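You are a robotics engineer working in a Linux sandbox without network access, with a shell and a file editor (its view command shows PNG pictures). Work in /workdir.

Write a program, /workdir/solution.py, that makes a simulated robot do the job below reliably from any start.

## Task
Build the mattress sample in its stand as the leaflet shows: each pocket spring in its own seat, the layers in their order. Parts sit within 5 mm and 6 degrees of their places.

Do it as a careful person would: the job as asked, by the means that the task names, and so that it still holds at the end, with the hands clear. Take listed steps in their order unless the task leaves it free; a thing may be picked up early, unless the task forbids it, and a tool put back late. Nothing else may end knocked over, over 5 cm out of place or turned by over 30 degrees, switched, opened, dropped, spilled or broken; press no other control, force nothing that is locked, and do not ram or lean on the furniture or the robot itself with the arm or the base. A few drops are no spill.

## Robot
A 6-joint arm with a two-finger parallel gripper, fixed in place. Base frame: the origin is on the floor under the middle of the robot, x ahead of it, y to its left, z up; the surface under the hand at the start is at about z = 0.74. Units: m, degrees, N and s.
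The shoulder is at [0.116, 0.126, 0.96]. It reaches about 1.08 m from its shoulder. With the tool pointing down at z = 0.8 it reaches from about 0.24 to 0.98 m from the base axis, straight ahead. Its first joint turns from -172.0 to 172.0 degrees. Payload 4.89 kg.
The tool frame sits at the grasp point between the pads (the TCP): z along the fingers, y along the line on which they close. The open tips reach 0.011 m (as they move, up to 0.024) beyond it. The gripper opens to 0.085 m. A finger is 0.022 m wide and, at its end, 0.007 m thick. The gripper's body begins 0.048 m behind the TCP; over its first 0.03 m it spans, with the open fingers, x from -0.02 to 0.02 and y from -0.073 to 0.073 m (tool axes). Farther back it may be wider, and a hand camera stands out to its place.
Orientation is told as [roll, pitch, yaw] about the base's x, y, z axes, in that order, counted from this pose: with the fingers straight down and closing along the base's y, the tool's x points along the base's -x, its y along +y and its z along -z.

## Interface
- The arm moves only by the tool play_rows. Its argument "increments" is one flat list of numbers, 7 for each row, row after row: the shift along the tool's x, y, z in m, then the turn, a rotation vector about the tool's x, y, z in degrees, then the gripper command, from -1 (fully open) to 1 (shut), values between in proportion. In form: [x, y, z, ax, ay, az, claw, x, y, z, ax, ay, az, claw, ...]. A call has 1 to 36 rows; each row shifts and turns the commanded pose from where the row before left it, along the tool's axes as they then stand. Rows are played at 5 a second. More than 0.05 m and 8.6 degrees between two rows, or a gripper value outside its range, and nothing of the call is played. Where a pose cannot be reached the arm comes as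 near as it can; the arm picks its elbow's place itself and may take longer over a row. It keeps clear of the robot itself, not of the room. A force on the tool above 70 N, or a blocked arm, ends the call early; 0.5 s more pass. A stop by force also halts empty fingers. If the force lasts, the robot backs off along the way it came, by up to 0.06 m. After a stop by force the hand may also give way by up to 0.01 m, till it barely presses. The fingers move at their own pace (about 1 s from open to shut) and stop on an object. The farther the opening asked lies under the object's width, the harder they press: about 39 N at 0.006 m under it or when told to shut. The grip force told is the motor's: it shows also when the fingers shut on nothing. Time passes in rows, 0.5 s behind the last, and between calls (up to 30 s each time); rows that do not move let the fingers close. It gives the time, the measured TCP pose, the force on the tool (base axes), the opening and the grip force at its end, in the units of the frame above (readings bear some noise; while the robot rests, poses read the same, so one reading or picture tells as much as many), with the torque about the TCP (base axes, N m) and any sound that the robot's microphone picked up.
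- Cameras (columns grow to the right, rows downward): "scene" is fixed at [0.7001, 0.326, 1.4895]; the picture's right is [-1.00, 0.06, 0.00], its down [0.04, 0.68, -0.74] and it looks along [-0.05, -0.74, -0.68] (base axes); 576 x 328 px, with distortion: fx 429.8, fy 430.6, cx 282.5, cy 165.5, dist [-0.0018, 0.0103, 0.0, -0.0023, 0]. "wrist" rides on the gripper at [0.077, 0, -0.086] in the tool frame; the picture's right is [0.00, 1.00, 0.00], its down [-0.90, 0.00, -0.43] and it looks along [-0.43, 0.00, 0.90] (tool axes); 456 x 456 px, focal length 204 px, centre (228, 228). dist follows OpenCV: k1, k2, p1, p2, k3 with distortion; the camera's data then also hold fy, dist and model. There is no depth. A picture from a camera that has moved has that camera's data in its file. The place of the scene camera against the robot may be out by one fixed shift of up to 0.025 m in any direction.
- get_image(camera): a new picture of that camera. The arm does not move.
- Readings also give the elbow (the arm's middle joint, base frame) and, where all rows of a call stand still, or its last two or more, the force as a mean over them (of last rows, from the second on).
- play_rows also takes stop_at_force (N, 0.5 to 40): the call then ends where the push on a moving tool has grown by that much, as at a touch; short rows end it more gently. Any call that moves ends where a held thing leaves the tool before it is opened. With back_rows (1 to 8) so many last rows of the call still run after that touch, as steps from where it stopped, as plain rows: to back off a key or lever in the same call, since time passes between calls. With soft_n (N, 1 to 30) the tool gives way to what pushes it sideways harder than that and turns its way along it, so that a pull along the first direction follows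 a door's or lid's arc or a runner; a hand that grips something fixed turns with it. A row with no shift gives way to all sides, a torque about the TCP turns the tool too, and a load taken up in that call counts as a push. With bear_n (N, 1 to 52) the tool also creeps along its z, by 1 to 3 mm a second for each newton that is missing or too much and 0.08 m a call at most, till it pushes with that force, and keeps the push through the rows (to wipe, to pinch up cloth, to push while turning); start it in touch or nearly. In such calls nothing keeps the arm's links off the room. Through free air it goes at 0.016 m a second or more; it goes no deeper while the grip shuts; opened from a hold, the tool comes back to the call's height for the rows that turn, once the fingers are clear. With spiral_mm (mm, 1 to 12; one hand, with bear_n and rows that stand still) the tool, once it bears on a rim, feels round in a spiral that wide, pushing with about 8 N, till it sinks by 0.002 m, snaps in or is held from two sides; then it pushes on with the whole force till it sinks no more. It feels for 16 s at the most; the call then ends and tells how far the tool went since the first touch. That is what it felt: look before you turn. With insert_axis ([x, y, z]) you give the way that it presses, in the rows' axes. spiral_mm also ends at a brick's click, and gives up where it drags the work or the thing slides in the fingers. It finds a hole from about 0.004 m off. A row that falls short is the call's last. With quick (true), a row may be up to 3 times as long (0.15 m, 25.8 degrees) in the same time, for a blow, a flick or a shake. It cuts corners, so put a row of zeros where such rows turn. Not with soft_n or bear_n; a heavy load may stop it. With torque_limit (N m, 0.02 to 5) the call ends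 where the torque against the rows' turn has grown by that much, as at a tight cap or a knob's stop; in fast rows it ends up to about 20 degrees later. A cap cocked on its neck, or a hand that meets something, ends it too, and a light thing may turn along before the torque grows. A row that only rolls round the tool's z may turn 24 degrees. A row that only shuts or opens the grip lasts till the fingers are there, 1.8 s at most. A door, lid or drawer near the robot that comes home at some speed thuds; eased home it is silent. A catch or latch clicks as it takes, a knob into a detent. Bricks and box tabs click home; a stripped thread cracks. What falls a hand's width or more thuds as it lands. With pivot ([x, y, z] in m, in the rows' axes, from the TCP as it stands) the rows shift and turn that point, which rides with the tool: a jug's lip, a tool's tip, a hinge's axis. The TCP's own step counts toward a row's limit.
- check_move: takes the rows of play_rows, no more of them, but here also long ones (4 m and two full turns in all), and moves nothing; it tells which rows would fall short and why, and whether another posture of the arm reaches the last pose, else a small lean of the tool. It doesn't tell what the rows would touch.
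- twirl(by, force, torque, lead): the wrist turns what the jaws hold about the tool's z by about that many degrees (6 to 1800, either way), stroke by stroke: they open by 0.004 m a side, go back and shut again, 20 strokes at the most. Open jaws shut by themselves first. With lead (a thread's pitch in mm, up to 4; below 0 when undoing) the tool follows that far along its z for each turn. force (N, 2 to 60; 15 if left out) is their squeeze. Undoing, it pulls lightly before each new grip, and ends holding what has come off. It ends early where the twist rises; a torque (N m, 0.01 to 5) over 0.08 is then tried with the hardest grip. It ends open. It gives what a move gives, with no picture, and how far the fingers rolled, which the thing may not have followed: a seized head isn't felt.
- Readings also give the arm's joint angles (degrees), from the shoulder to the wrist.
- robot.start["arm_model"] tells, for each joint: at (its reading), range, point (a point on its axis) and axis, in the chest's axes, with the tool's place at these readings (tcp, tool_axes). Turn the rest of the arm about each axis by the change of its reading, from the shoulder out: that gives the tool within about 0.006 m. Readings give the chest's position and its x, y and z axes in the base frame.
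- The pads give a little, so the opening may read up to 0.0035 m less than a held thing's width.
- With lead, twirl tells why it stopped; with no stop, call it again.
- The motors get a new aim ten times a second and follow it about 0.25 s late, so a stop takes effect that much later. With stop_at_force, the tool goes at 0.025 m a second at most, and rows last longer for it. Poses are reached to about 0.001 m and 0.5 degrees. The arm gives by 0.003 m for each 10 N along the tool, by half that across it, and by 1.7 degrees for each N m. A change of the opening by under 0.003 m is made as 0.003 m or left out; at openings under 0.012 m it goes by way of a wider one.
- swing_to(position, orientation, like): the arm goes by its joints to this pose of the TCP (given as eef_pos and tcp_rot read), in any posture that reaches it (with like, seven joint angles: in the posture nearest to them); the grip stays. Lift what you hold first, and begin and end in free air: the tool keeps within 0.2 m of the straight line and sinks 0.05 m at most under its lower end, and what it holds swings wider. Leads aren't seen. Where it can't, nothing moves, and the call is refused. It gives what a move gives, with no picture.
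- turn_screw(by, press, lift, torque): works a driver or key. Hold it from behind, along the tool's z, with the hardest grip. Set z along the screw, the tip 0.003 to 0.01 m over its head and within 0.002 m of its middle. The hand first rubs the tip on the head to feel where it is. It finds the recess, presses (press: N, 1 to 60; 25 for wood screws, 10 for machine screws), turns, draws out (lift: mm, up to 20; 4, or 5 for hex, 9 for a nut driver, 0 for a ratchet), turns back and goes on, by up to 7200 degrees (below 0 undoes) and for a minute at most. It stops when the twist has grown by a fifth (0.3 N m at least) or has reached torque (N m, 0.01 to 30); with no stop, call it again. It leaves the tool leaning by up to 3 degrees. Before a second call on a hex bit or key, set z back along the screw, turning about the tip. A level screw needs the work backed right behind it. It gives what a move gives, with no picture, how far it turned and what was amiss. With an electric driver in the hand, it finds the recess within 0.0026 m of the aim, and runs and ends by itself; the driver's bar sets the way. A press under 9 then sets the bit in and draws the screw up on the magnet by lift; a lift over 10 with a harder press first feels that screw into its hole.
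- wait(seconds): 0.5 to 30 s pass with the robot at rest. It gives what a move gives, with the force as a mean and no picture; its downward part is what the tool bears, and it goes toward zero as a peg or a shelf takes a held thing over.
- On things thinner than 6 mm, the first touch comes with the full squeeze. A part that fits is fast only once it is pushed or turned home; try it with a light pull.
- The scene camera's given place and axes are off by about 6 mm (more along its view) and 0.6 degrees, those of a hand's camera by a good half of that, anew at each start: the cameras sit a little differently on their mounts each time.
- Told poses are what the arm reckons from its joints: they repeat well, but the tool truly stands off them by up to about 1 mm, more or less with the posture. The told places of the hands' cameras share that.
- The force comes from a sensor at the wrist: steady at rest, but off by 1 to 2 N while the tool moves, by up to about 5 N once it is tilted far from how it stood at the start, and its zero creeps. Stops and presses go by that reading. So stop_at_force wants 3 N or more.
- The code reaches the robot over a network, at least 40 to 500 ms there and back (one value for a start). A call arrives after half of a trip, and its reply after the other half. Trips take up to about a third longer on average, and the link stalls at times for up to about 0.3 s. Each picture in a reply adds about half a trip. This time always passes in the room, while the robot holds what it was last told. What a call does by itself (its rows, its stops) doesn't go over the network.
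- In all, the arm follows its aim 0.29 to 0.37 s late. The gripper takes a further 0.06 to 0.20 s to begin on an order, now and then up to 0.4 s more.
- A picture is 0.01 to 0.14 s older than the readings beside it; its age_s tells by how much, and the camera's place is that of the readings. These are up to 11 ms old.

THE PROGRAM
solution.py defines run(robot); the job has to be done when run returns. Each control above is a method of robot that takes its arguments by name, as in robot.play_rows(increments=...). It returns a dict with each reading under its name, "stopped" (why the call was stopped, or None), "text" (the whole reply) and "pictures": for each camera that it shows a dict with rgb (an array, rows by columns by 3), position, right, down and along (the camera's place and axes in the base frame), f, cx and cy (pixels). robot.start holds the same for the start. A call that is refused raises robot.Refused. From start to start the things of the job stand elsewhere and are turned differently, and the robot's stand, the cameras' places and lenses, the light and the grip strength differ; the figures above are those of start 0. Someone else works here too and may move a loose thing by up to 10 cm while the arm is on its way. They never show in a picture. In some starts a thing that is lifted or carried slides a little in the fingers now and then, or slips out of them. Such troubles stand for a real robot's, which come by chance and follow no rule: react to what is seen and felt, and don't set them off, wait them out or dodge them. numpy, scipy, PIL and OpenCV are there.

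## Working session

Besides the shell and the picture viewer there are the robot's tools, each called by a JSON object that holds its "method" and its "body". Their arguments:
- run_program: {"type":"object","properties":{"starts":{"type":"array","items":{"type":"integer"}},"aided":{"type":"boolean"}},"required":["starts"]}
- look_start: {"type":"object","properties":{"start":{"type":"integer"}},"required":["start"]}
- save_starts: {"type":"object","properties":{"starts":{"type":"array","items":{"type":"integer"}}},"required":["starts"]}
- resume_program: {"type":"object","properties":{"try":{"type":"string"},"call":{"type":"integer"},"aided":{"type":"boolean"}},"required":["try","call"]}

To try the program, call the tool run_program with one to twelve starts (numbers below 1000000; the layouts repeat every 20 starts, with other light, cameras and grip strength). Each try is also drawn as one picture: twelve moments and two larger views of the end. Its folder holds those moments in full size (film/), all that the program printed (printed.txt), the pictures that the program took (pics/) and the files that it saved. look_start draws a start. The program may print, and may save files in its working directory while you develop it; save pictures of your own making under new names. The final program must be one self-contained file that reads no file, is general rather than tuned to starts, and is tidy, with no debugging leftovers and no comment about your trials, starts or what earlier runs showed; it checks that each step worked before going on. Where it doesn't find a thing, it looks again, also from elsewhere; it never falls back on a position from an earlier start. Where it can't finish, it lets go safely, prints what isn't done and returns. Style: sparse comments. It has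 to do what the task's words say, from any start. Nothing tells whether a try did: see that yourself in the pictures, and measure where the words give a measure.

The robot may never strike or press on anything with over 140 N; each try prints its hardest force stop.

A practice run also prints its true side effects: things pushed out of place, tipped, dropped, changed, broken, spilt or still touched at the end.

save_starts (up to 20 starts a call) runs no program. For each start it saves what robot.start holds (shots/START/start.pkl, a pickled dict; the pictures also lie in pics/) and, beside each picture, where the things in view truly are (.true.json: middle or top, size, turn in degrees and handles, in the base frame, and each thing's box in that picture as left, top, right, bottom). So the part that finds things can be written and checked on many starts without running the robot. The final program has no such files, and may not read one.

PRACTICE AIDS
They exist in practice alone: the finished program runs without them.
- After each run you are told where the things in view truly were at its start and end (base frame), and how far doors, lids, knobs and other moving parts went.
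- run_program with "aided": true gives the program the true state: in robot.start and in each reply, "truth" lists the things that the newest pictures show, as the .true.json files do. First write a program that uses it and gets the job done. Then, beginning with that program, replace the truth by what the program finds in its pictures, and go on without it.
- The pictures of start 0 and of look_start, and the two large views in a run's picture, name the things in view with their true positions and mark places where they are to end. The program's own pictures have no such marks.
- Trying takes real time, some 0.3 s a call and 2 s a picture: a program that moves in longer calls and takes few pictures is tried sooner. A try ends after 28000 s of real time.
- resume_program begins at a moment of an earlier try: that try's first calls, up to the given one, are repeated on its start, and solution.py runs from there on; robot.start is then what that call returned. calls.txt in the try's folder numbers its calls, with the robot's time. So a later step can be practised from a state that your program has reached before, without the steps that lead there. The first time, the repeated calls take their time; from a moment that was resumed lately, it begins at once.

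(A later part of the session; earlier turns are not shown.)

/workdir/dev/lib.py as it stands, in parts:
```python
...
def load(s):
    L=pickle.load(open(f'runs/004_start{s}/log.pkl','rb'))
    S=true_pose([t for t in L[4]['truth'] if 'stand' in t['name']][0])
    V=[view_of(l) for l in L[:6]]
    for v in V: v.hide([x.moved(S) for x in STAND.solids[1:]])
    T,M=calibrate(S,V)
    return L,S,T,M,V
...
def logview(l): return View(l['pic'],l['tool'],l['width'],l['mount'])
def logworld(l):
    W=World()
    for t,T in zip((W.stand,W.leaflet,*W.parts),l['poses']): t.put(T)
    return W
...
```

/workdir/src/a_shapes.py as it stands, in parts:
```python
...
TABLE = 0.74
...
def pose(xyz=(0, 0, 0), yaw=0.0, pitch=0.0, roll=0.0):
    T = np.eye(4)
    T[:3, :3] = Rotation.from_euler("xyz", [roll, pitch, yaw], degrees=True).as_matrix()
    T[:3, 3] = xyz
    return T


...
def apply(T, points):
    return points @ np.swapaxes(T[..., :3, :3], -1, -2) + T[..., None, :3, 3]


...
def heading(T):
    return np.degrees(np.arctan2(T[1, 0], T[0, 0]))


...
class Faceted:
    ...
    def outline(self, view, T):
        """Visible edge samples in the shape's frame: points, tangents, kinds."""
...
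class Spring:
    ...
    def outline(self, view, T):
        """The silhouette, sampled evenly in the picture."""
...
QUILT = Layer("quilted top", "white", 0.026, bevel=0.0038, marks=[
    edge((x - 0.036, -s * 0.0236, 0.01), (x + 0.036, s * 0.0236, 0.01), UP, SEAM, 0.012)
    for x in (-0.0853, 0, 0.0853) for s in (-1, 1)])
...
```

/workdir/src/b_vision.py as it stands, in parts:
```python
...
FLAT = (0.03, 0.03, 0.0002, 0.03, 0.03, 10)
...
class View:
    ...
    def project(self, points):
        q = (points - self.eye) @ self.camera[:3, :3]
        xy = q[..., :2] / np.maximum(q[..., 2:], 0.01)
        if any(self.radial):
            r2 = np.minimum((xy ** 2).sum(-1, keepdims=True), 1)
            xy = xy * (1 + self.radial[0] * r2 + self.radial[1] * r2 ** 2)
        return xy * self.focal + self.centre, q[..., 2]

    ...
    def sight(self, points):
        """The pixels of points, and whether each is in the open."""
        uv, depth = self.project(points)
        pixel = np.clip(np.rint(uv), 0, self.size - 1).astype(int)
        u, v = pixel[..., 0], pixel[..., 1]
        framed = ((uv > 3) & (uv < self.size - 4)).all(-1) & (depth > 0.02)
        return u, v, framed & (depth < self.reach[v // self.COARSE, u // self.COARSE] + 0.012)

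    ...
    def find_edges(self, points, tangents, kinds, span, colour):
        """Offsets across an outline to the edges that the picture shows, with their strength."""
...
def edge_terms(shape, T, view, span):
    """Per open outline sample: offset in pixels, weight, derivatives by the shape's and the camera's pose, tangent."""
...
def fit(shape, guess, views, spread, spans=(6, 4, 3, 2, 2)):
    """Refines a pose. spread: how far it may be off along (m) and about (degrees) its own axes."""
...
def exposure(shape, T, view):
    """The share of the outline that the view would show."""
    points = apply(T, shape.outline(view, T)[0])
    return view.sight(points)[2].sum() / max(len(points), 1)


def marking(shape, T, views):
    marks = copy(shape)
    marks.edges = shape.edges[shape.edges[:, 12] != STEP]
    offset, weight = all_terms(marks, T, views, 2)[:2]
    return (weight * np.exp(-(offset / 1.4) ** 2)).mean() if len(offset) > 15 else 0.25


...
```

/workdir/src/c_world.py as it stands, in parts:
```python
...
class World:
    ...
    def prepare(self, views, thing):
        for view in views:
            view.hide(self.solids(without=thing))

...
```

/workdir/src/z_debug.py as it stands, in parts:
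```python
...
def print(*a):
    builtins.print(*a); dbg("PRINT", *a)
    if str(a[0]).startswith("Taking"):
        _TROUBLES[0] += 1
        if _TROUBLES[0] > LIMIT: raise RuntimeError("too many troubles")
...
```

```bash
cd /workdir && grep -v "^   track" runs/025_start30/debug.txt | head -60
```

```text
 pic 0 call 4 t 6.2 ['confirm_stand', 'find_stand'] z 1.050 w 0.0853 f 0.1 cam [0.8, 0.0, -0.0]
 pic 1 call 7 t 11.6 ['views_of', 'survey'] z 1.048 w 0.0853 f 0.1 cam [0.4, -0.1, -0.4]
 pic 2 call 10 t 16.9 ['views_of', 'survey'] z 1.049 w 0.0853 f 0.0 cam [1.0, -0.1, -0.1]
 pic 3 call 13 t 21.6 ['views_of', 'survey'] z 1.048 w 0.0853 f 0.0 cam [0.6, 0.3, 0.3]
 pic 4 call 16 t 27.6 ['views_of', 'survey'] z 1.050 w 0.0853 f 0.0 cam [0.2, 0.7, 0.2]
 pic 5 call 19 t 36.3 ['views_of', 'survey'] z 1.049 w 0.0853 f 0.0 cam [-0.2, -0.3, -0.1]
   stand True [545.4, -332.4] -134.99 0.92 exp 0.61
   find base foam 5 [-404.1, 4.7, 11.4] yaw -100.6 tilt 0.1 0.93 err [-1.1, 0.9, -0.7] tilt 0
   find felt pad 5 [297.1, 65.3, 6.7] yaw -86.4 tilt 0.1 0.95 err [0.1, 0.9, -0.5] tilt 0
   find latex layer 5 [-199.7, -11.5, 11.4] yaw -89.9 tilt 0.1 0.92 err [-0.4, 0.4, -0.5] tilt 0
   find blue spring 5 [-119.9, 122.8, 49.5] yaw 116.9 tilt 0.1 0.97 err [-0.5, 1.0, -0.1] tilt 0
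   find blue spring 5 [28.0, 125.9, 48.8] yaw 1.9 tilt 0.1 0.96 err [-0.4, 0.6, -0.6] tilt 0
   find quilted top 5 [212.9, 88.2, 11.5] yaw -89.8 tilt 0.1 0.89 err [-0.0, 0.4, -0.7] tilt 0
   find white spring 5 [421.2, 83.5, 49.2] yaw 164.6 tilt 0.1 0.95 err [-0.4, 0.7, 0.2] tilt 0
   find white spring 5 [134.3, 181.6, 49.1] yaw 128.4 tilt 0.1 0.94 err [-0.9, 0.5, -0.1] tilt 0
SURVEY mount [-1.2, 2.9, 6.3] stand [545.4, -332.4] leaflet [6.3, 279.6, -0.9] yaw -2.6 tilt 0.2 
    base foam [-404.1, 4.7, 11.4] yaw -100.6 tilt 0.1 err [-1.1, 0.9, -0.7] tilt 0 
    white spring [421.2, 83.5, 49.2] yaw 164.6 tilt 0.1 err [-0.4, 0.7, 0.2] tilt 0 
    blue spring [-119.9, 122.8, 49.5] yaw 116.9 tilt 0.1 err [-0.5, 1.0, -0.1] tilt 0 
    blue spring [28.0, 125.9, 48.8] yaw 1.9 tilt 0.1 err [-0.4, 0.6, -0.6] tilt 0 
    white spring [134.3, 181.6, 49.1] yaw 128.4 tilt 0.1 err [-0.9, 0.5, -0.1] tilt 0 
    felt pad [297.1, 65.3, 6.7] yaw -86.4 tilt 0.1 err [0.1, 0.9, -0.5] tilt 0 
    latex layer [-199.7, -11.5, 11.4] yaw -89.9 tilt 0.1 err [-0.4, 0.4, -0.5] tilt 0 
    quilted top [212.9, 88.2, 11.5] yaw -89.8 tilt 0.1 err [-0.0, 0.4, -0.7] tilt 0
MOVE base foam (0, 0) tool in part [0.0, 0.0, 12.9] lean 0 
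 pic 6 call 22 t 52.5 ['look', 'hover'] z 0.840 w 0.0724 f 0.1 cam [0.3, -0.2, -0.1]
   go [0.1, 0.1, -0.1] [-0.2, 0.0, 0.2]
   stop 24 stopped in row 16: the force on the tool changed by as much as was asked; the commanded pose now lies on the row's line, as far along as the tool got [0.8342, -0.0496, 0.7736] [-0.1, 0.5, 0.5] 0.0724 0.0 
   feel [0.2, 0.1, -8.7] [-0.2, 0.0, 0.2] [-0.1, 0.5, 0.5]
PRINT Taking stock again: the hand met something on its way down to the base foam.
   go [0.1, -0.3, -0.2] [-0.0, 0.0, -0.1]
 pic 7 call 28 t 66.4 ['views_of', 'survey'] z 1.048 w 0.0724 f 0.0 cam [0.9, -0.1, 0.1]
 pic 8 call 31 t 71.6 ['views_of', 'survey'] z 1.048 w 0.0724 f 0.1 cam [0.6, 0.3, 0.2]
 pic 9 call 34 t 77.0 ['views_of', 'survey'] z 1.049 w 0.0724 f 0.0 cam [0.3, -0.1, -0.0]
 pic 10 call 37 t 83.0 ['views_of', 'survey'] z 1.049 w 0.0724 f 0.0 cam [0.2, 0.7, 0.5]
 pic 11 call 40 t 92.0 ['views_of', 'survey'] z 1.050 w 0.0724 f 0.1 cam [-0.0, -0.7, 0.0]
   stand True [545.1, -332.6] -135.02 0.88 exp 0.54
   find base foam 5 [-369.9, -43.6, 11.7] yaw -109.7 tilt 0.1 0.89 err [0.2, 0.2, -0.7] tilt 0
SURVEY mount [-1.2, 2.9, 6.3] stand [545.1, -332.6] leaflet [5.8, 279.7, -0.7] yaw -2.5 tilt 0.2 
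    base foam [-369.9, -43.6, 11.7] yaw -109.7 tilt 0.1 err [0.2, 0.2, -0.7] tilt 0 
    white spring [420.8, 83.2, 49.2] yaw -48.3 tilt 0.1 err [-0.4, -0.0, 0.0] tilt 0 
    blue spring [-120.5, 122.7, 49.8] yaw -177.6 tilt 0.1 err [-0.7, 0.9, -0.1] tilt 0 
    blue spring [27.9, 125.7, 49.5] yaw -95.0 tilt 0.1 err [-0.1, 0.3, -0.2] tilt 0 
    white spring [134.1, 181.5, 49.5] yaw -131.9 tilt 0.1 err [-0.6, 0.2, 0.1] tilt 0 
    felt pad [296.5, 65.0, 7.3] yaw -86.4 tilt 0.1 err [-0.1, 0.3, -0.0] tilt 0 
    latex layer [-200.3, -11.7, 12.0] yaw -89.9 tilt 0.1 err [-0.6, 0.1, -0.1] tilt 0 
    quilted top [212.7, 88.2, 12.1] yaw -89.9 tilt 0.1 err [0.2, 0.2, -0.3] tilt 0
MOVE base foam (0, 0) tool in part [-0.0, -0.0, 12.9] lean 0 
 pic 12 call 43 t 101.2 ['look', 'hover'] z 0.840 w 0.0724 f 0.1 cam [0.8, -0.3, -0.3]
   go [0.2, -0.3, -0.1] [0.0, 0.3, 0.08]
   feel [0.4, 0.0, 0.2] [0.0, 0.3, 0.08] [0.4, 0.3, 0.8]
 pic 13 call 46 t 107.4 ['pick', 'transfer'] z 0.765 w 0.0724 f 0.0 cam [0.6, 0.1, -0.2]
   fingers 0.88
   go [0.4, -0.3, 2.1] [0.0, -0.0, -0.0]
 pic 14 call 52 t 122.0 ['look', 'insert'] z 0.971 w 0.034 f 8.0 cam [-0.1, -0.5, -0.2]
   fingers 0.96
   held [-0.1, -0.4, 15.2] [0.1, 0.3, -0.1] at [0.2, -129.5, 215.5] yaw -0.1 tilt 0.1 err [-0.6, 0.2, -0.4] tilt 0
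   stays True 0.70 exp 0.27
   go [0.2, 0.4, -0.5] [0.14, 0.04, 0.11]
   feel [0.1, 0.2, 0.1] [0.14, 0.04, 0.11] [0.1, 0.3, 0.5]
```

View /workdir/runs/025_start34/film.png

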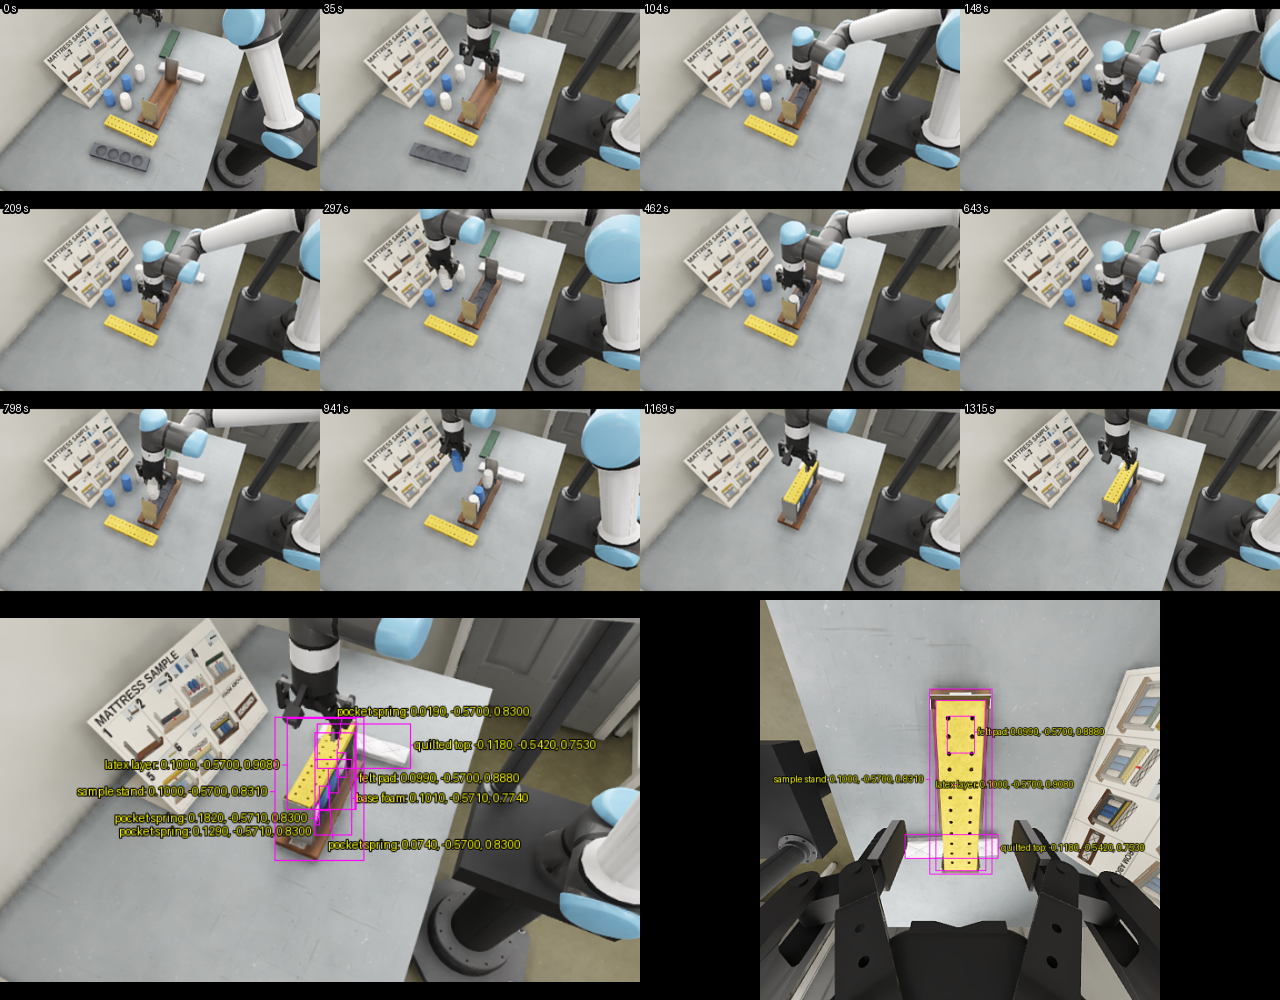

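```bash
cd /workdir && sed -n 1,16p runs/025_start34/debug.txt | cut -c1-170; sed -n 26,145p runs/025_start34/debug.txt | grep -v "^   go" | cut -c1-170
```

```text
   go [-0.4, 0.1, 0.3] [-0.0, 0.0, 0.0]
 pic 0 call 5 t 8.2 ['confirm_stand', 'find_stand'] z 1.049 w 0.0851 f 0.1 cam [-0.5, -0.0, 0.1]
 pic 1 call 8 t 13.0 ['views_of', 'survey'] z 1.049 w 0.0851 f 0.1 cam [-0.5, -0.0, 0.1]
 pic 2 call 11 t 17.3 ['views_of', 'survey'] z 1.050 w 0.0851 f 0.1 cam [-0.3, 0.2, 0.4]
 pic 3 call 14 t 20.6 ['views_of', 'survey'] z 1.059 w 0.0851 f 0.2 cam [-0.3, -0.1, 0.6]
 pic 4 call 17 t 27.0 ['views_of', 'survey'] z 1.048 w 0.0851 f 0.0 cam [0.1, -0.5, -0.3]
 pic 5 call 20 t 34.9 ['views_of', 'survey'] z 1.049 w 0.0851 f 0.1 cam [0.1, 0.7, 0.4]
   stand True [99.7, -570.2] 179.98 0.87 exp 0.59
   find base foam 5 [-339.3, 44.6, 11.5] yaw -81.8 tilt 0.1 0.89 err [0.0, 0.0, 0.8] tilt 0
   find felt pad 5 [418.0, 121.1, 6.8] yaw -175.7 tilt 0.0 0.90 err [0.3, -0.8, -0.1] tilt 0
   find latex layer 5 [-210.5, 60.2, 12.0] yaw -91.5 tilt 0.1 0.88 err [-0.2, -0.5, 1.3] tilt 0
   find blue spring 5 [1.4, 193.5, 49.3] yaw 106.9 tilt 0.0 0.92 err [0.8, -0.2, 0.5] tilt 0
   find blue spring 5 [-115.4, 225.4, 49.5] yaw -171.3 tilt 0.1 0.91 err [0.0, -0.3, 0.7] tilt 0
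   find quilted top 5 [218.1, -27.8, 13.5] yaw -87.6 tilt 175.8 0.83 err [0.4, 0.4, 1.7] tilt 0
   find white spring 5 [-99.8, 142.2, 49.6] yaw 14.1 tilt 0.0 0.85 err [0.6, 0.5, 0.8] tilt 0
   find white spring 5 [87.8, 162.6, 48.8] yaw 167.8 tilt 0.1 0.77 err [1.2, 0.8, -0.1] tilt 0
MOVE base foam (0, 0) tool in part [0.0, -0.0, 12.9] lean 0 
 pic 6 call 24 t 65.4 ['look', 'hover'] z 0.841 w 0.0723 f 0.2 cam [0.5, 0.1, 0.3]
   track base foam True [-338.6, 44.5, 11.2] yaw -81.8 tilt 0.0 0.82 err [0.7, -0.1, 0.4] tilt 0
   track latex layer True [-209.2, 60.3, 10.7] yaw -91.6 tilt 0.0 0.95 err [1.1, -0.4, -0.0] tilt 0
   feel [-0.2, -0.1, 0.2] [-0.3, -0.1, -0.08] [-0.2, -0.6, 0.3]
 pic 7 call 27 t 70.8 ['pick', 'transfer'] z 0.765 w 0.0723 f 0.0 cam [0.3, -0.1, -0.1]
   fingers 0.88
 pic 8 call 32 t 83.2 ['look', 'insert'] z 0.970 w 0.034 f 8.1 cam [0.2, -0.7, -0.3]
   fingers 0.95
   held [0.9, -0.0, 14.6] [0.1, 0.3, -0.0] at [1.4, -130.1, 214.5] yaw 179.9 tilt 0.2 err [0.7, 0.3, 0.8] tilt 0
   stays True 0.56 exp 0.27
   feel [-0.3, 0.8, -0.1] [0.14, -0.02, 0.12] [-0.8, -0.9, 0.3]
 pic 9 call 37 t 88.9 ['look', 'insert'] z 0.957 w 0.034 f 8.0 cam [0.4, -0.4, -0.2]
   fingers 0.91
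   held [0.7, 0.3, 14.6] [0.1, 0.4, 0.0] at [-0.5, -1.2, 200.8] yaw 179.9 tilt 0.2 err [-0.2, 0.2, 1.1] tilt 0
   stop 39 stopped in row 35: the force on the tool changed by as much as was asked; the commanded pose now lies on the row's line, as far along as the tool got [0.1015, 
   feel [-1.3, 0.4, -9.3] [-0.03, 0.1, 0.06] [-0.2, -0.5, 0.2]
 pic 10 call 40 t 97.8 ['layer_eased', 'insert'] z 0.795 w 0.034 f 7.6 cam [0.1, -0.6, -0.2]
   fingers 0.92
   held [0.9, 0.1, 14.5] [0.1, 0.4, -0.1] at [-0.9, -0.2, 39.4] yaw 179.8 tilt 0.1 err [0.4, 0.0, 0.7] tilt 0
 pic 11 call 43 t 103.6 ['look', 'transfer'] z 0.870 w 0.0723 f 0.0 cam [0.1, -0.4, -0.2]
   track base foam True [-1.0, -0.2, 34.0] yaw 179.9 tilt 0.0 0.93 err [0.3, 0.1, 1.2] tilt 0
MOVE white spring (1, 0) tool in part [0.0, 0.0, 30.0] lean 0 
 pic 12 call 46 t 108.1 ['look', 'hover'] z 0.895 w 0.0723 f 0.1 cam [-0.1, -0.5, -0.6]
   track white spring True [-98.6, 141.2, 53.4] yaw -119.1 tilt 0.2 0.99 err [1.8, -0.5, 4.5] tilt 0
   track blue spring True [2.2, 194.3, 49.1] yaw 80.0 tilt 0.0 0.80 err [1.6, 0.6, 0.2] tilt 0
   track blue spring True [-115.5, 225.8, 48.9] yaw 143.7 tilt 0.0 0.97 err [-0.1, 0.1, 0.0] tilt 0
   track latex layer True [-211.5, 61.0, 10.8] yaw -91.7 tilt 0.0 0.94 err [-1.2, 0.3, 0.0] tilt 0
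   feel [-0.7, 1.7, -0.3] [-0.07, -0.2, -0.32] [-0.4, 0.1, 0.8]
 pic 13 call 49 t 113.5 ['pick', 'transfer'] z 0.825 w 0.0723 f 0.1 cam [-0.4, -0.5, -0.1]
   fingers 0.82
 pic 14 call 54 t 120.8 ['look', 'insert'] z 0.984 w 0.0492 f 26.9 cam [0.1, -0.5, -0.2]
   fingers 0.87
   held [-1.0, 0.1, 32.7] [0.3, 0.6, 0.0] at [-81.3, 129.7, 210.2] yaw 179.6 tilt 0.4 err [1.1, 0.1, 2.4] tilt 0
   track base foam True [-1.0, -0.4, 34.0] yaw 179.8 tilt 0.0 0.98 err [0.3, -0.1, 1.3] tilt 0
   track blue spring True [1.9, 193.7, 48.9] yaw 80.2 tilt 0.0 0.94 err [1.3, -0.1, 0.1] tilt 0
   track blue spring True [-115.7, 225.8, 48.9] yaw 146.6 tilt 0.0 0.98 err [-0.3, 0.2, 0.0] tilt 0
   stays True 0.66 exp 0.64
   feel [0.7, -0.3, -0.2] [-0.1, -0.26, 0.2] [-0.3, -0.2, -0.7]
 pic 15 call 59 t 131.2 ['look', 'insert'] z 0.879 w 0.0492 f 26.5 cam [0.1, -0.8, -0.4]
   fingers 0.91
   held [-0.3, 0.1, 32.6] [0.3, 0.7, 0.0] at [-80.7, 0.0, 105.0] yaw 179.6 tilt 0.2 err [1.6, 0.4, 2.3] tilt 1
   stop 61 stopped in row 6: the force on the tool changed by as much as was asked; the commanded pose now lies on the row's line, as far along as the tool got [0.1803, -
   feel [0.6, 0.2, -6.1] [-0.12, -0.2, -0.3] [0.0, -0.8, -0.6]
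 pic 16 call 62 t 134.1 ['spring_seated', 'insert'] z 0.865 w 0.0492 f 26.5 cam [0.1, -0.4, -0.1]
   fingers 0.92
   held [-0.8, 0.2, 32.8] [0.3, 0.7, 0.0] at [-82.0, -0.5, 90.6] yaw -179.9 tilt 0.2 err [1.4, -0.2, 1.9] tilt 1
 pic 17 call 65 t 140.4 ['look', 'transfer'] z 0.940 w 0.0729 f 0.0 cam [0.1, -0.8, -0.4]
   track white spring True [-81.2, -0.5, 93.5] yaw 43.6 tilt 0.1 0.99 err [2.1, -0.1, 4.8] tilt 0
MOVE white spring (1, 0) tool in part [0.0, 0.0, 30.0] lean 0 
 pic 18 call 68 t 142.8 ['look', 'hover'] z 0.940 w 0.0729 f 0.0 cam [0.1, -0.5, -0.2]
   track white spring True [-81.1, -0.5, 94.5] yaw 27.5 tilt 0.4 0.99 err [2.2, -0.2, 5.8] tilt 0
   feel [0.4, 0.2, -1.1] [-0.12, -0.25, -0.13] [-0.5, -0.4, 0.5]
 pic 19 call 71 t 148.1 ['pick', 'transfer'] z 0.867 w 0.0729 f 0.0 cam [-0.2, -0.6, -0.1]
   fingers 0.92
 pic 20 call 76 t 156.1 ['look', 'insert'] z 0.987 w 0.0488 f 26.9 cam [-0.3, -0.4, -0.2]
   fingers 0.82
   held [-1.5, -0.5, 34.0] [-0.3, 0.9, -0.0] at [-81.1, -129.8, 211.3] yaw -179.9 tilt 0.1 err [1.2, 0.6, 2.6] tilt 0
   track base foam True [-0.7, 0.1, 34.0] yaw 179.9 tilt 0.0 0.98 err [0.6, 0.4, 1.3] tilt 0
   stays True 0.69 exp 0.65
   feel [-0.1, -0.1, 1.6] [0.01, 0.02, -0.25] [0.1, -0.6, -0.2]
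 pic 21 call 81 t 166.4 ['look', 'insert'] z 0.878 w 0.0488 f 27.0 cam [-0.0, -0.4, -0.3]
   fingers 0.88
   held [-1.5, -0.1, 34.2] [-0.4, 1.0, -0.0] at [-81.8, -0.0, 103.0] yaw -179.9 tilt 0.1 err [1.5, 0.3, 2.3] tilt 0
   stop 83 stopped in row 5: the force on the tool changed by as much as was asked; the commanded pose now lies on the row's line, as far along as the tool got [0.1783, -
   feel [0.8, -0.3, -6.8] [-0.04, 0.09, -0.05] [-0.1, -0.3, -1.0]
 pic 22 call 84 t 169.3 ['spring_seated', 'insert'] z 0.867 w 0.0488 f 26.6 cam [-0.2, -0.5, -0.0]
   fingers 0.89
   held [-2.1, -0.3, 34.7] [-0.4, 1.0, -0.0] at [-81.2, 0.8, 91.0] yaw 179.9 tilt 0.1 err [1.1, 0.2, 2.2] tilt 0
 pic 23 call 87 t 175.5 ['look', 'transfer'] z 0.942 w 0.0719 f 0.0 cam [-0.3, -0.7, -0.1]
   track white spring True [-80.5, 1.0, 92.9] yaw 32.1 tilt 0.1 0.99 err [1.8, 0.4, 4.2] tilt 0
MOVE white spring (1, 0) tool in part [0.0, 0.0, 30.0] lean 0 
 pic 24 call 90 t 178.2 ['look', 'hover'] z 0.939 w 0.0719 f 0.1 cam [0.0, -0.5, -0.3]
   track white spring True [-80.1, 0.8, 94.1] yaw 16.3 tilt 0.3 0.99 err [2.2, 0.1, 5.3] tilt 0
   feel [0.2, -0.1, 0.1] [-0.01, -0.09, 0.07] [-0.2, 0.3, 0.4]
 pic 25 call 93 t 183.6 ['pick', 'transfer'] z 0.865 w 0.0719 f 0.2 cam [-0.3, -0.2, -0.5]
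   fingers 0.91
 pic 26 call 98 t 191.6 ['look', 'insert'] z 0.985 w 0.0488 f 26.8 cam [-0.1, -0.5, -0.4]
   fingers 0.85
   held [-1.4, 0.0, 33.1] [0.1, 0.6, 0.0] at [-81.6, 130.4, 210.2] yaw 179.9 tilt 0.3 err [0.8, -0.2, 2.4] tilt 0
   track base foam True [-0.9, -0.4, 34.0] yaw 179.8 tilt 0.0 0.97 err [0.4, -0.1, 1.3] tilt 0
   track blue spring True [1.9, 193.6, 48.9] yaw 89.2 tilt 0.0 0.93 err [1.3, -0.1, 0.1] tilt 0
   track blue spring True [-115.7, 225.6, 48.9] yaw 163.5 tilt 0.0 0.98 err [-0.3, -0.0, 0.0] tilt 0
   stays True 0.62 exp 0.65
   feel [0.9, -0.3, -0.4] [-0.2, -0.16, -0.11] [0.1, -0.2, -0.7]
 pic 27 call 103 t 202.0 ['look', 'insert'] z 0.879 w 0.0488 f 26.6 cam [0.1, -0.6, -0.1]
   fingers 0.88
   held [-1.1, 0.1, 33.4] [0.1, 0.7, 0.0] at [-80.8, -0.1, 104.9] yaw 179.9 tilt 0.2 err [1.5, 0.2, 2.2] tilt 0
   stop 105 stopped in row 6: the force on the tool changed by as much as was asked; the commanded pose now lies on the row's line, as far along as the tool got [0.18, -0
   feel [-0.1, -1.1, -7.1] [-0.09, -0.07, -0.11] [-0.6, -0.3, 2.6]
 pic 28 call 106 t 204.9 ['spring_seated', 'insert'] z 0.867 w 0.0479 f 26.8 cam [-0.0, -0.7, -0.2]
   fingers 0.85
   held [-1.4, 0.0, 36.4] [0.2, 0.8, 0.0] at [-82.2, 0.9, 88.9] yaw 179.9 tilt 0.2 err [1.1, 0.3, 3.2] tilt 0
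 pic 29 call 109 t 211.1 ['look', 'transfer'] z 0.941 w 0.0719 f 0.0 cam [-0.0, -0.7, -0.2]
   track white spring True [-81.6, 0.3, 92.9] yaw 57.4 tilt 0.1 0.99 err [1.7, -0.4, 4.2] tilt 0
MOVE white spring (1, 0) tool in part [-0.0, 0.0, 30.0] lean 0 
 pic 30 call 112 t 213.5 ['look', 'hover'] z 0.939 w 0.0719 f 0.1 cam [-0.3, -0.8, -0.1]
   track white spring True [-80.7, 0.4, 94.4] yaw 15.6 tilt 0.3 0.99 err [2.6, -0.2, 5.6] tilt 0
   feel [-0.2, 0.0, -0.1] [-0.21, 0.12, 0.08] [-0.4, -0.7, 0.0]
```

```bash
cd /workdir && cat dev/lib.py dev/show.py dev/show1.py; ls dev
```

```text
import glob,pickle,json,sys,time
exec(''.join(open(f).read() for f in sorted(glob.glob('/workdir/src/[a-y]_*.py'))))
sys.path.insert(0,'/workdir')
from dev.mont import mont
np.set_printoptions(precision=2,suppress=True,linewidth=200)
def tool_of(l): return pose(l['p'],l['rot'][2],l['rot'][1],l['rot'][0])@DOWN
def view_of(l,mount=None): return View(l['pic'],tool_of(l) if l['cam']=='wrist' else None,l['width'],mount if l['cam']=='wrist' else None)
def draw(v,items=(),f=1,mask=True):
    im=np.clip(v.rgb[:,:,::-1],0,255).astype('u1').copy()
    if mask:
        m=cv2.resize((v.reach<8).astype('u1'),None,fx=3,fy=3,interpolation=cv2.INTER_NEAREST)[:im.shape[0],:im.shape[1]]
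        im[cv2.morphologyEx(m,cv2.MORPH_GRADIENT,np.ones((2,2),'u1'))>0]=(255,0,255)
    im=cv2.resize(im,None,fx=f,fy=f,interpolation=cv2.INTER_CUBIC)
    for s,T in items:
        p=apply(T,s.outline(v,T)[0]);uv=v.project(p)[0];seen=v.sight(p)[2]
        for q,o in zip(uv,seen):
            if np.abs(q).max()<2000: cv2.circle(im,tuple(int(x) for x in np.rint(((q+.5)*f-.5)*16)),14,(0,0,255) if o else (255,255,0),-1,cv2.LINE_AA,4)
    return im
def true_pose(t):
    c=list(t['centre'])
    if 'stand' in t['name']:c[2]=.74
    return pose(c,t['yaw'])
SH=[FOAM,WHITE,BLUE,BLUE,WHITE,FELT,LATEX,QUILT]
def load(s):
    L=pickle.load(open(f'runs/004_start{s}/log.pkl','rb'))
    S=true_pose([t for t in L[4]['truth'] if 'stand' in t['name']][0])
    V=[view_of(l) for l in L[:6]]
    for v in V: v.hide([x.moved(S) for x in STAND.solids[1:]])
    T,M=calibrate(S,V)
    return L,S,T,M,V
ALL=[STAND,LEAFLET]+SH
def logview(l): return View(l['pic'],l['tool'],l['width'],l['mount'])
def logworld(l):
    W=World()
    for t,T in zip((W.stand,W.leaflet,*W.parts),l['poses']): t.put(T)
    return W
def getlog(r): return pickle.load(open(glob.glob(f'/workdir/runs/{r}/log.pkl')[0],'rb'))
from dev.lib import *
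# usage: show run idx...  (draws the poses known at the next picture)
L=getlog(sys.argv[1]);ims=[];idx=[int(i) for i in sys.argv[2:]]
for i in idx:
    l=L[i];n=L[min(i+1,len(L)-1)];v=logview(l);P=list(n['poses'])
    if l['held'] is not None: P[l['held']+2]=l['tool']@(n['seat'] if n['held']==l['held'] else l['seat'])
    elif n['held'] is not None: P[n['held']+2]=l['poses'][n['held']+2]
    v.hide([])
    im=draw(v,[],1,False)
    for k,(s,T) in enumerate(zip(ALL,P)):
        if T is None: continue
        v.hide([x.moved(U) for j,(u,U) in enumerate(zip(ALL,P)) if j!=k and U is not None for x in u.solids])
        p=apply(T,s.outline(v,T)[0]);uv=v.project(p)[0][v.sight(p)[2]]
        for q in uv: cv2.circle(im,tuple(int(x) for x in np.rint(q*16)),10,(0,0,255),-1,cv2.LINE_AA,4)
    ims.append(im)
mont(ims,'pics/w.png',min(4,len(ims)),tags=[f"{i} {L[i]['tag']}" for i in idx])
from dev.lib import *
# usage: show1 run idx... (draws the poses known at the first picture)
L=getlog(sys.argv[1]);ims=[];idx=[int(i) for i in sys.argv[2:]];P=L[idx[0]]['poses']
for i in idx:
    v=logview(L[i]);v.hide([]);im=draw(v,[],1,False)
    for k,(s,T) in enumerate(zip(ALL,P)):
        if T is None: continue
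        v.hide([x.moved(U) for j,(u,U) in enumerate(zip(ALL,P)) if j!=k and U is not None for x in u.solids])
        p=apply(T,s.outline(v,T)[0]);uv=v.project(p)[0][v.sight(p)[2]]
        for q in uv: cv2.circle(im,tuple(int(x) for x in np.rint(q*16)),8,(0,0,255),-1,cv2.LINE_AA,4)
    ims.append(cv2.resize(im[40:340,50:400],None,fx=1.5,fy=1.5))
mont(ims,'pics/w.png',min(3,len(ims)),tags=[f"{i}" for i in idx])
base0.py
base1.py
d.sh
ed.py
kin.py
leaf.py
lib.py
mont.py
mounts.pkl
score.py
show.py
show1.py
show_held.py
stats.py
t_bias.py
t_cal.py
t_findstats.py
t_geo.py
t_hand.py
t_held.py
t_held_s.py
t_leaf.py
t_lying.py
t_odd.py
t_one.py
t_plan.py
t_quilt.py
t_rim.py
t_search.py
t_seat.py
t_settle.py
t_spr.py
t_sprerr.py
t_sq.py
t_st.py
t_st2.py
t_stock.py
t_world.py
t_zoom.py
tri.py
```

```bash
cd /workdir && python3 -m dev.show 025_start34 2 4 12 17 18 13 15 16
```

```text
(no output)
```

View /workdir/pics/w.png

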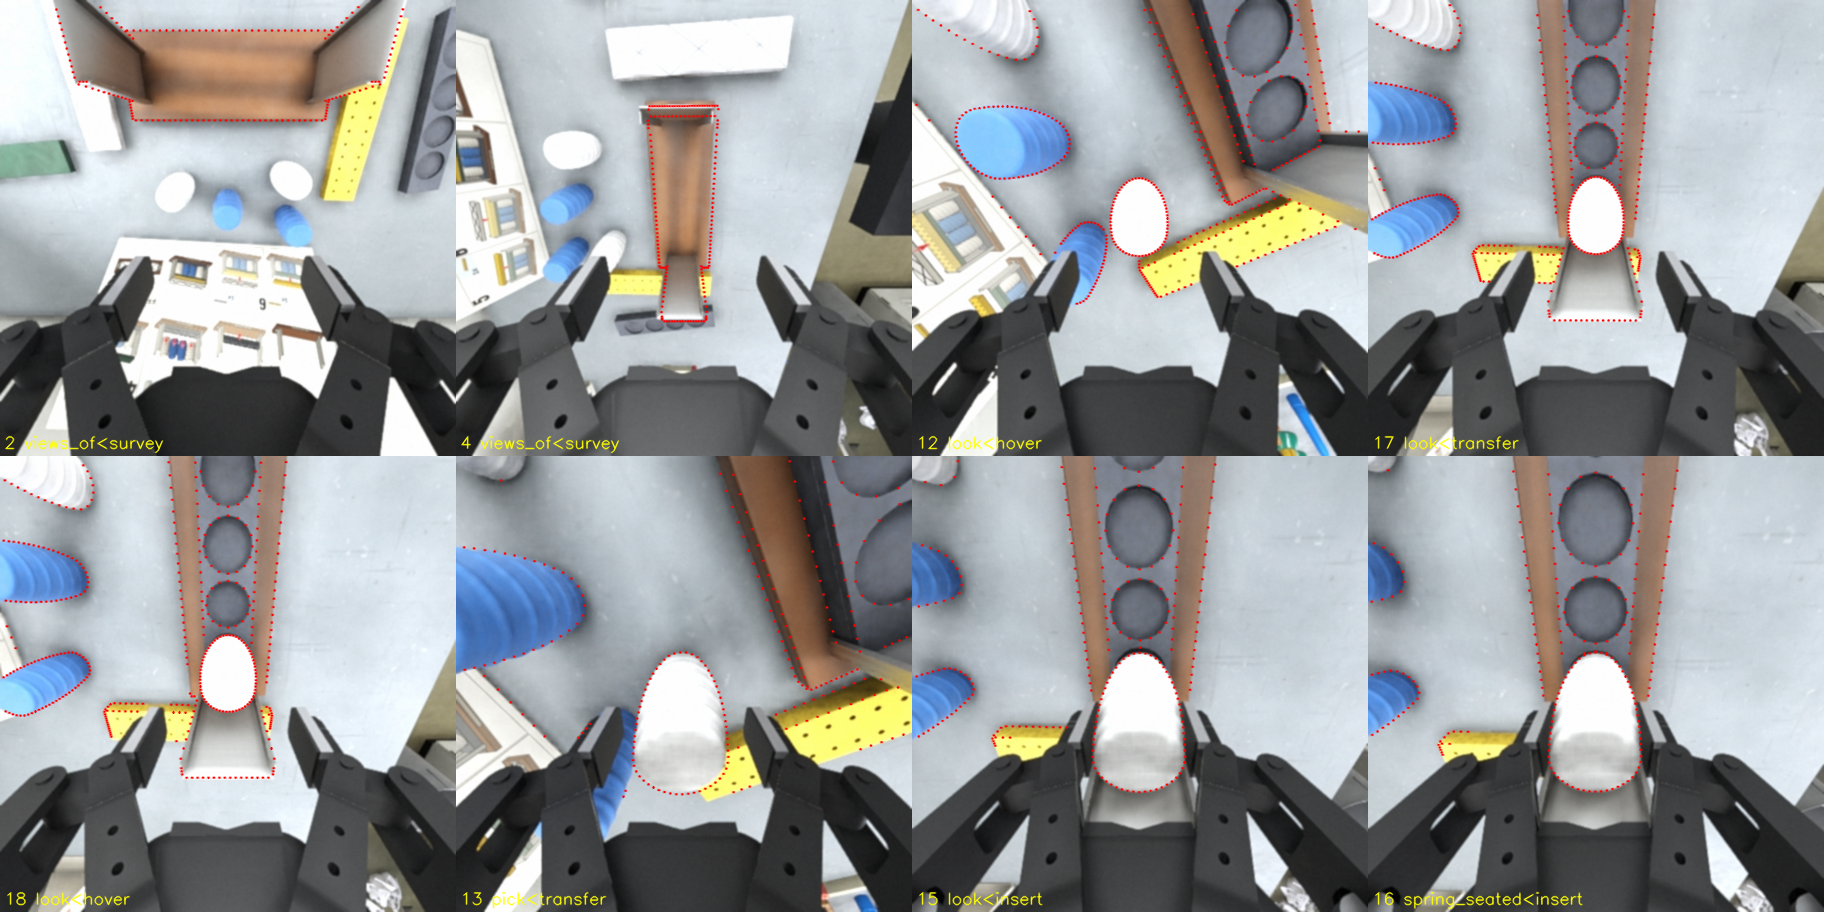

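```bash
cd /workdir && cat > dev/t_glow.py <<'E'
from dev.lib import *
import re
for run in sorted(glob.glob('runs/02[45]_start*/log.pkl')):
    L=pickle.load(open(run,'rb'))
    out=[]
    rows={'w':[], 'b':[]}; marks={'s':[], 'h':[]}; burnt=[]
    for i,l in enumerate(L[:90]):
        if l['mount'] is None or l['held'] is not None or not l['truth']: continue
        if l['tag'] not in ('look<hover','look<transfer'): continue
        v=logview(l);W=logworld(l)
        for p in W.parts:
            if p.pose is None: continue
            ts=[t for t in l['truth'][:8] if t['name'] in p.shape.name or (p.shape.round and 'spring' in t['name'])]
            if not ts: continue
            t=min(ts,key=lambda t:np.linalg.norm(t['centre']-p.pose[:3,3]))
            if np.linalg.norm(t['centre']-p.pose[:3,3])>0.01 or t['tilt']>2: continue
            if np.linalg.norm((p.pose-v.tool)[:2,3])>0.05: continue
            W.prepare([v],p)
            T=pose(t['centre'],t['yaw'])
            if p.shape.round:
                T=fit(p.shape,T,[v],FLAT)
                off,w,J,_=edge_terms(p.shape,T,v,3)
                if len(off)>30: rows[p.shape.colour[0]].append(np.median(off[w>.3]))
            elif p.shape is QUILT and exposure(QUILT,T,v)>.4:
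                T=fit(QUILT,T,[v],FLAT); marks['h'].append(marking(QUILT,T,[v]))
    V=[View(l['pic'],l['tool'],l['width'],L[7]['mount']) for l in L[1:6]];W=logworld(L[7]);q=W.parts[-1]
    W.prepare(V,q);T=pose((*q.pose[:2,3],TABLE+.013),heading(q.pose))
    sat=np.mean([(v.rgb.min(2)>250).mean() for v in V])
    print(run[5:16],'white',np.round(np.percentile(rows['w'],[0,50,100]),2),'blue',np.round(np.median(rows['b']),2),'marks survey %.2f'%marking(QUILT,T,V),np.round([marking(QUILT,T,[v]) for v in V],2),'hover',np.round(marks['h'],2),'sat %.3f'%sat)
E
python3 -m dev.t_glow
```

```text
024_start20 white [-0.57 -0.4  -0.36] blue -0.33 marks survey 0.95 [0.25 0.99 0.99 0.98 0.74] hover [1.   0.98] sat 0.010
024_start21 white [-0.57 -0.51 -0.47] blue -0.36 marks survey 0.87 [0.25 0.93 0.96 0.9  0.58] hover [0.99 0.99 0.99] sat 0.007
024_start22 white [-0.44 -0.38 -0.24] blue -0.1 marks survey 0.32 [0.25 0.05 0.23 0.74 0.01] hover [0.82 0.84] sat 0.019
024_start23 white [-0.39 -0.3  -0.17] blue -0.12 marks survey 0.86 [0.25 0.88 0.94 0.97 0.49] hover [0.93 0.93] sat 0.000
024_start24 white [-0.45 -0.33 -0.21] blue -0.18 marks survey 0.78 [0.25 0.77 0.81 0.92 0.3 ] hover [0.9  0.89] sat 0.000
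024_start25 white [-0.25 -0.17 -0.06] blue 0.12 marks survey 0.76 [0.25 0.77 0.76 0.96 0.31] hover [0.89 0.83] sat 0.001
024_start26 white [-0.42 -0.29 -0.21] blue -0.08 marks survey 0.85 [0.25 0.87 0.88 0.97 0.51] hover [0.87 0.85] sat 0.004
024_start27 white [-0.55 -0.44 -0.4 ] blue -0.32 marks survey 0.96 [0.25 0.98 0.99 0.91 0.94] hover [0.99 1.  ] sat 0.000
024_start28 white [-0.25 -0.15 -0.12] blue 0.0 marks survey 0.85 [0.25 0.84 0.93 0.96 0.51] hover [0.85 0.82] sat 0.001
024_start29 white [-0.32 -0.22 -0.11] blue -0.14 marks survey 0.96 [0.25 0.95 0.99 0.96 0.86] hover [0.96 0.97] sat 0.000
025_start30 white [-0.37 -0.19 -0.14] blue -0.17 marks survey 0.95 [0.25 0.95 0.95 0.98 0.89] hover [0.95 0.91] sat 0.000
025_start31 white [-0.25 -0.18 -0.06] blue -0.05 marks survey 0.86 [0.25 0.88 0.94 0.96 0.48] hover [0.93 0.88] sat 0.000
025_start32 white [-0.28 -0.21 -0.12] blue -0.03 marks survey 0.89 [0.25 0.9  0.94 0.99 0.62] hover [0.88 0.8 ] sat 0.000
025_start33 white [-0.76 -0.54 -0.53] blue -0.48 marks survey 0.80 [0.25 0.81 0.95 0.88 0.45] hover [0.99 1.  ] sat 0.004
025_start34 white [-0.97 -0.86 -0.75] blue nan marks survey 0.07 [0.25 0.25 0.04 0.15 0.  ] hover [] sat 0.080
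025_start35 white [-0.35 -0.26 -0.19] blue -0.23 marks survey 0.94 [0.25 0.97 0.98 0.93 0.8 ] hover [0.99 0.97] sat 0.005
025_start36 white [-0.04  0.05  0.07] blue 0.05 marks survey 0.86 [0.25 0.25 0.9  0.97 0.62] hover [0.74 0.78] sat 0.000
025_start37 white [-0.42 -0.32 -0.27] blue -0.18 marks survey 0.69 [0.25 0.56 0.96 0.81 0.  ] hover [0.96 0.89] sat 0.026
025_start38 white [-0.45 -0.39 -0.31] blue -0.28 marks survey 0.64 [0.25 0.25 0.96 0.25 0.29] hover [0.99 0.9 ] sat 0.000
025_start39 white [-0.65 -0.5  -0.42] blue -0.27 marks survey 0.90 [0.25 0.91 0.97 0.95 0.68] hover [0.99 1.  ] sat 0.001
numpy/_core/fromnumeric.py:3860: RuntimeWarning: Mean of empty slice.
  return _methods._mean(a, axis=axis, dtype=dtype,
numpy/_core/_methods.py:144: RuntimeWarning: invalid value encountered in scalar divide
  ret = ret.dtype.type(ret / rcount)
```

{"method": "save_starts", "body": {"starts": [100,101,102,103,104,105,106,107,108,109,110,111,112,113,114,115,116,117,118,119]}}

```text
shots/100: start.pkl, pics/000_scene.true.json, pics/000_wrist.true.json
shots/101: start.pkl, pics/000_scene.true.json, pics/000_wrist.true.json
shots/102: start.pkl, pics/000_scene.true.json, pics/000_wrist.true.json
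shots/103: start.pkl, pics/000_scene.true.json, pics/000_wrist.true.json
shots/104: start.pkl, pics/000_scene.true.json, pics/000_wrist.true.json
shots/105: start.pkl, pics/000_scene.true.json, pics/000_wrist.true.json
shots/106: start.pkl, pics/000_scene.true.json, pics/000_wrist.true.json
shots/107: start.pkl, pics/000_scene.true.json, pics/000_wrist.true.json
shots/108: start.pkl, pics/000_scene.true.json, pics/000_wrist.true.json
shots/109: start.pkl, pics/000_scene.true.json, pics/000_wrist.true.json
shots/110: start.pkl, pics/000_scene.true.json, pics/000_wrist.true.json
shots/111: start.pkl, pics/000_scene.true.json, pics/000_wrist.true.json
shots/112: start.pkl, pics/000_scene.true.json, pics/000_wrist.true.json
shots/113: start.pkl, pics/000_scene.true.json, pics/000_wrist.true.json
shots/114: start.pkl, pics/000_scene.true.json, pics/000_wrist.true.json
shots/115: start.pkl, pics/000_scene.true.json, pics/000_wrist.true.json
shots/116: start.pkl, pics/000_scene.true.json, pics/000_wrist.true.json
shots/117: start.pkl, pics/000_scene.true.json, pics/000_wrist.true.json
shots/118: start.pkl, pics/000_scene.true.json, pics/000_wrist.true.json
shots/119: start.pkl, pics/000_scene.true.json, pics/000_wrist.true.json
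```

```bash
cd /workdir && cat > dev/t_glow2.py <<'E'
from dev.lib import *
import warnings; warnings.simplefilter('ignore')
for run in sorted(glob.glob('runs/02[45]_start*/log.pkl')):
    L=pickle.load(open(run,'rb'))
    R={}
    for i,l in enumerate(L):
        if l['mount'] is None or l['held'] is not None or not l['truth']: continue
        if l['tag'] not in ('look<hover','look<transfer','pick<transfer'): continue
        v=logview(l);W=logworld(l)
        for p in W.parts:
            if p.pose is None or not p.shape.round: continue
            ts=[t for t in l['truth'][:8] if 'spring' in t['name']]
            if not ts: continue
            t=min(ts,key=lambda t:np.linalg.norm(t['centre']-p.pose[:3,3]))
            if np.linalg.norm(t['centre']-p.pose[:3,3])>0.01 or t['tilt']>2: continue
            if np.linalg.norm((p.pose-v.tool)[:2,3])>0.05: continue
            W.prepare([v],p)
            T=fit(p.shape,pose(t['centre'],t['yaw']),[v],FLAT)
            local,tan,kinds=p.shape.outline(v,T);P=apply(T,local);seen=v.sight(P)[2]
            ac,off,w=v.find_edges(P[seen],tan[seen]@T[:3,:3].T,kinds[seen],3,p.shape.colour)
            uv=v.project(P[seen])[0]
            ins=cv2.remap(v.rgb,(uv+ac*(off[:,None]+3))[None].astype('f4'),None,cv2.INTER_LINEAR)[0].mean(1)
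            R.setdefault((p.shape.colour,l['tag'][:4]),[]).append(np.c_[off,ins][w>.3])
    s=run[5:16]
    for tag in ('look','pick'):
        b=np.vstack(R['blue',tag]);a=np.vstack(R['white',tag])
        s+=f" | {tag} blue {np.median(b[:,0]):5.2f} white"
        for lo,hi in ((0,235),(235,250),(250,256)):
            m=(a[:,1]>=lo)&(a[:,1]<hi); s+=f" {np.median(a[m,0]):5.2f}({m.mean():.1f})"
    print(s)
E
python3 -m dev.t_glow2
```

```text
Traceback (most recent call last):
  File "/workdir/dev/t_glow2.py", line 20, in <module>
    ac,off,w=v.find_edges(P[seen],tan[seen]@T[:3,:3].T,kinds[seen],3,p.shape.colour)
             ~~~~~~~~~~~~^^^^^^^^^^^^^^^^^^^^^^^^^^^^^^^^^^^^^^^^^^^^^^^^^^^^^^^^^^^
  File "<string>", line 417, in find_edges
  File "<string>", line 417, in <genexpr>
cv2.error: OpenCV(4.12.0) /io/opencv/modules/imgproc/src/imgwarp.cpp:1703: error: (-215:Assertion failed) !_map1.empty() in function 'remap'
```

```bash
cd /workdir && sed -i 's/^            ac,off,w=v.find_edges/            if seen.sum()<10: continue\n            ac,off,w=v.find_edges/' dev/t_glow2.py && python3 -m dev.t_glow2
```

```text
024_start20 | look blue -0.36 white -0.41(0.5) -0.43(0.4) -0.57(0.1) | pick blue -0.47 white -0.60(1.0)   nan(0.0)   nan(0.0)
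024_start21 | look blue -0.34 white -0.53(0.6) -0.51(0.3) -0.49(0.1) | pick blue -0.57 white -0.37(1.0) -0.39(0.0)   nan(0.0)
024_start22 | look blue -0.07 white -0.32(0.3) -0.35(0.3) -0.35(0.3) | pick blue  0.29 white -0.04(1.0)  0.14(0.0)   nan(0.0)
024_start23 | look blue -0.10 white -0.28(1.0)   nan(0.0)   nan(0.0) | pick blue  0.06 white -0.05(1.0)   nan(0.0)   nan(0.0)
024_start24 | look blue -0.12 white -0.34(1.0)   nan(0.0)   nan(0.0) | pick blue  0.23 white -0.15(1.0)   nan(0.0)   nan(0.0)
024_start25 | look blue  0.13 white -0.17(1.0)   nan(0.0)   nan(0.0) | pick blue  0.54 white  0.19(1.0)   nan(0.0)   nan(0.0)
024_start26 | look blue -0.08 white -0.28(0.9) -0.38(0.1)   nan(0.0) | pick blue  0.35 white  0.15(1.0)   nan(0.0)   nan(0.0)
024_start27 | look blue -0.30 white -0.47(1.0)   nan(0.0)   nan(0.0) | pick blue -0.60 white -0.29(1.0)   nan(0.0)   nan(0.0)
024_start28 | look blue -0.01 white -0.18(1.0) -0.23(0.0)   nan(0.0) | pick blue  0.22 white  0.06(1.0)   nan(0.0)   nan(0.0)
024_start29 | look blue -0.14 white -0.23(1.0)   nan(0.0)   nan(0.0) | pick blue -0.04 white -0.07(1.0)   nan(0.0)   nan(0.0)
025_start30 | look blue -0.19 white -0.23(1.0) -0.21(0.0)   nan(0.0) | pick blue -0.17 white -0.27(1.0)   nan(0.0)   nan(0.0)
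025_start31 | look blue -0.03 white -0.16(0.9) -0.13(0.1)   nan(0.0) | pick blue  0.14 white -0.11(1.0)   nan(0.0)   nan(0.0)
025_start32 | look blue -0.04 white -0.19(1.0)   nan(0.0)   nan(0.0) | pick blue  0.09 white -0.01(1.0)   nan(0.0)   nan(0.0)
025_start33 | look blue -0.47 white -0.62(0.9) -0.46(0.1)   nan(0.0) | pick blue -0.58 white -0.28(1.0)   nan(0.0)   nan(0.0)
025_start34 | look blue -0.54 white -0.77(0.0) -0.67(0.1) -0.86(0.9) | pick blue -0.60 white -0.43(0.5) -0.04(0.2) -0.18(0.3)
025_start35 | look blue -0.21 white -0.26(1.0) -0.21(0.0)   nan(0.0) | pick blue -0.19 white -0.24(1.0)   nan(0.0)   nan(0.0)
025_start36 | look blue  0.08 white  0.03(1.0)   nan(0.0)   nan(0.0) | pick blue  0.59 white  0.43(1.0)   nan(0.0)   nan(0.0)
025_start37 | look blue -0.18 white -0.29(0.4) -0.33(0.3) -0.33(0.3) | pick blue -0.16 white -0.24(1.0) -0.19(0.0)   nan(0.0)
025_start38 | look blue -0.30 white -0.38(0.7) -0.38(0.3)   nan(0.0) | pick blue -0.27 white -0.45(1.0)   nan(0.0)   nan(0.0)
025_start39 | look blue -0.28 white -0.54(1.0)   nan(0.0)   nan(0.0) | pick blue -0.49 white -0.47(1.0)   nan(0.0)   nan(0.0)
```

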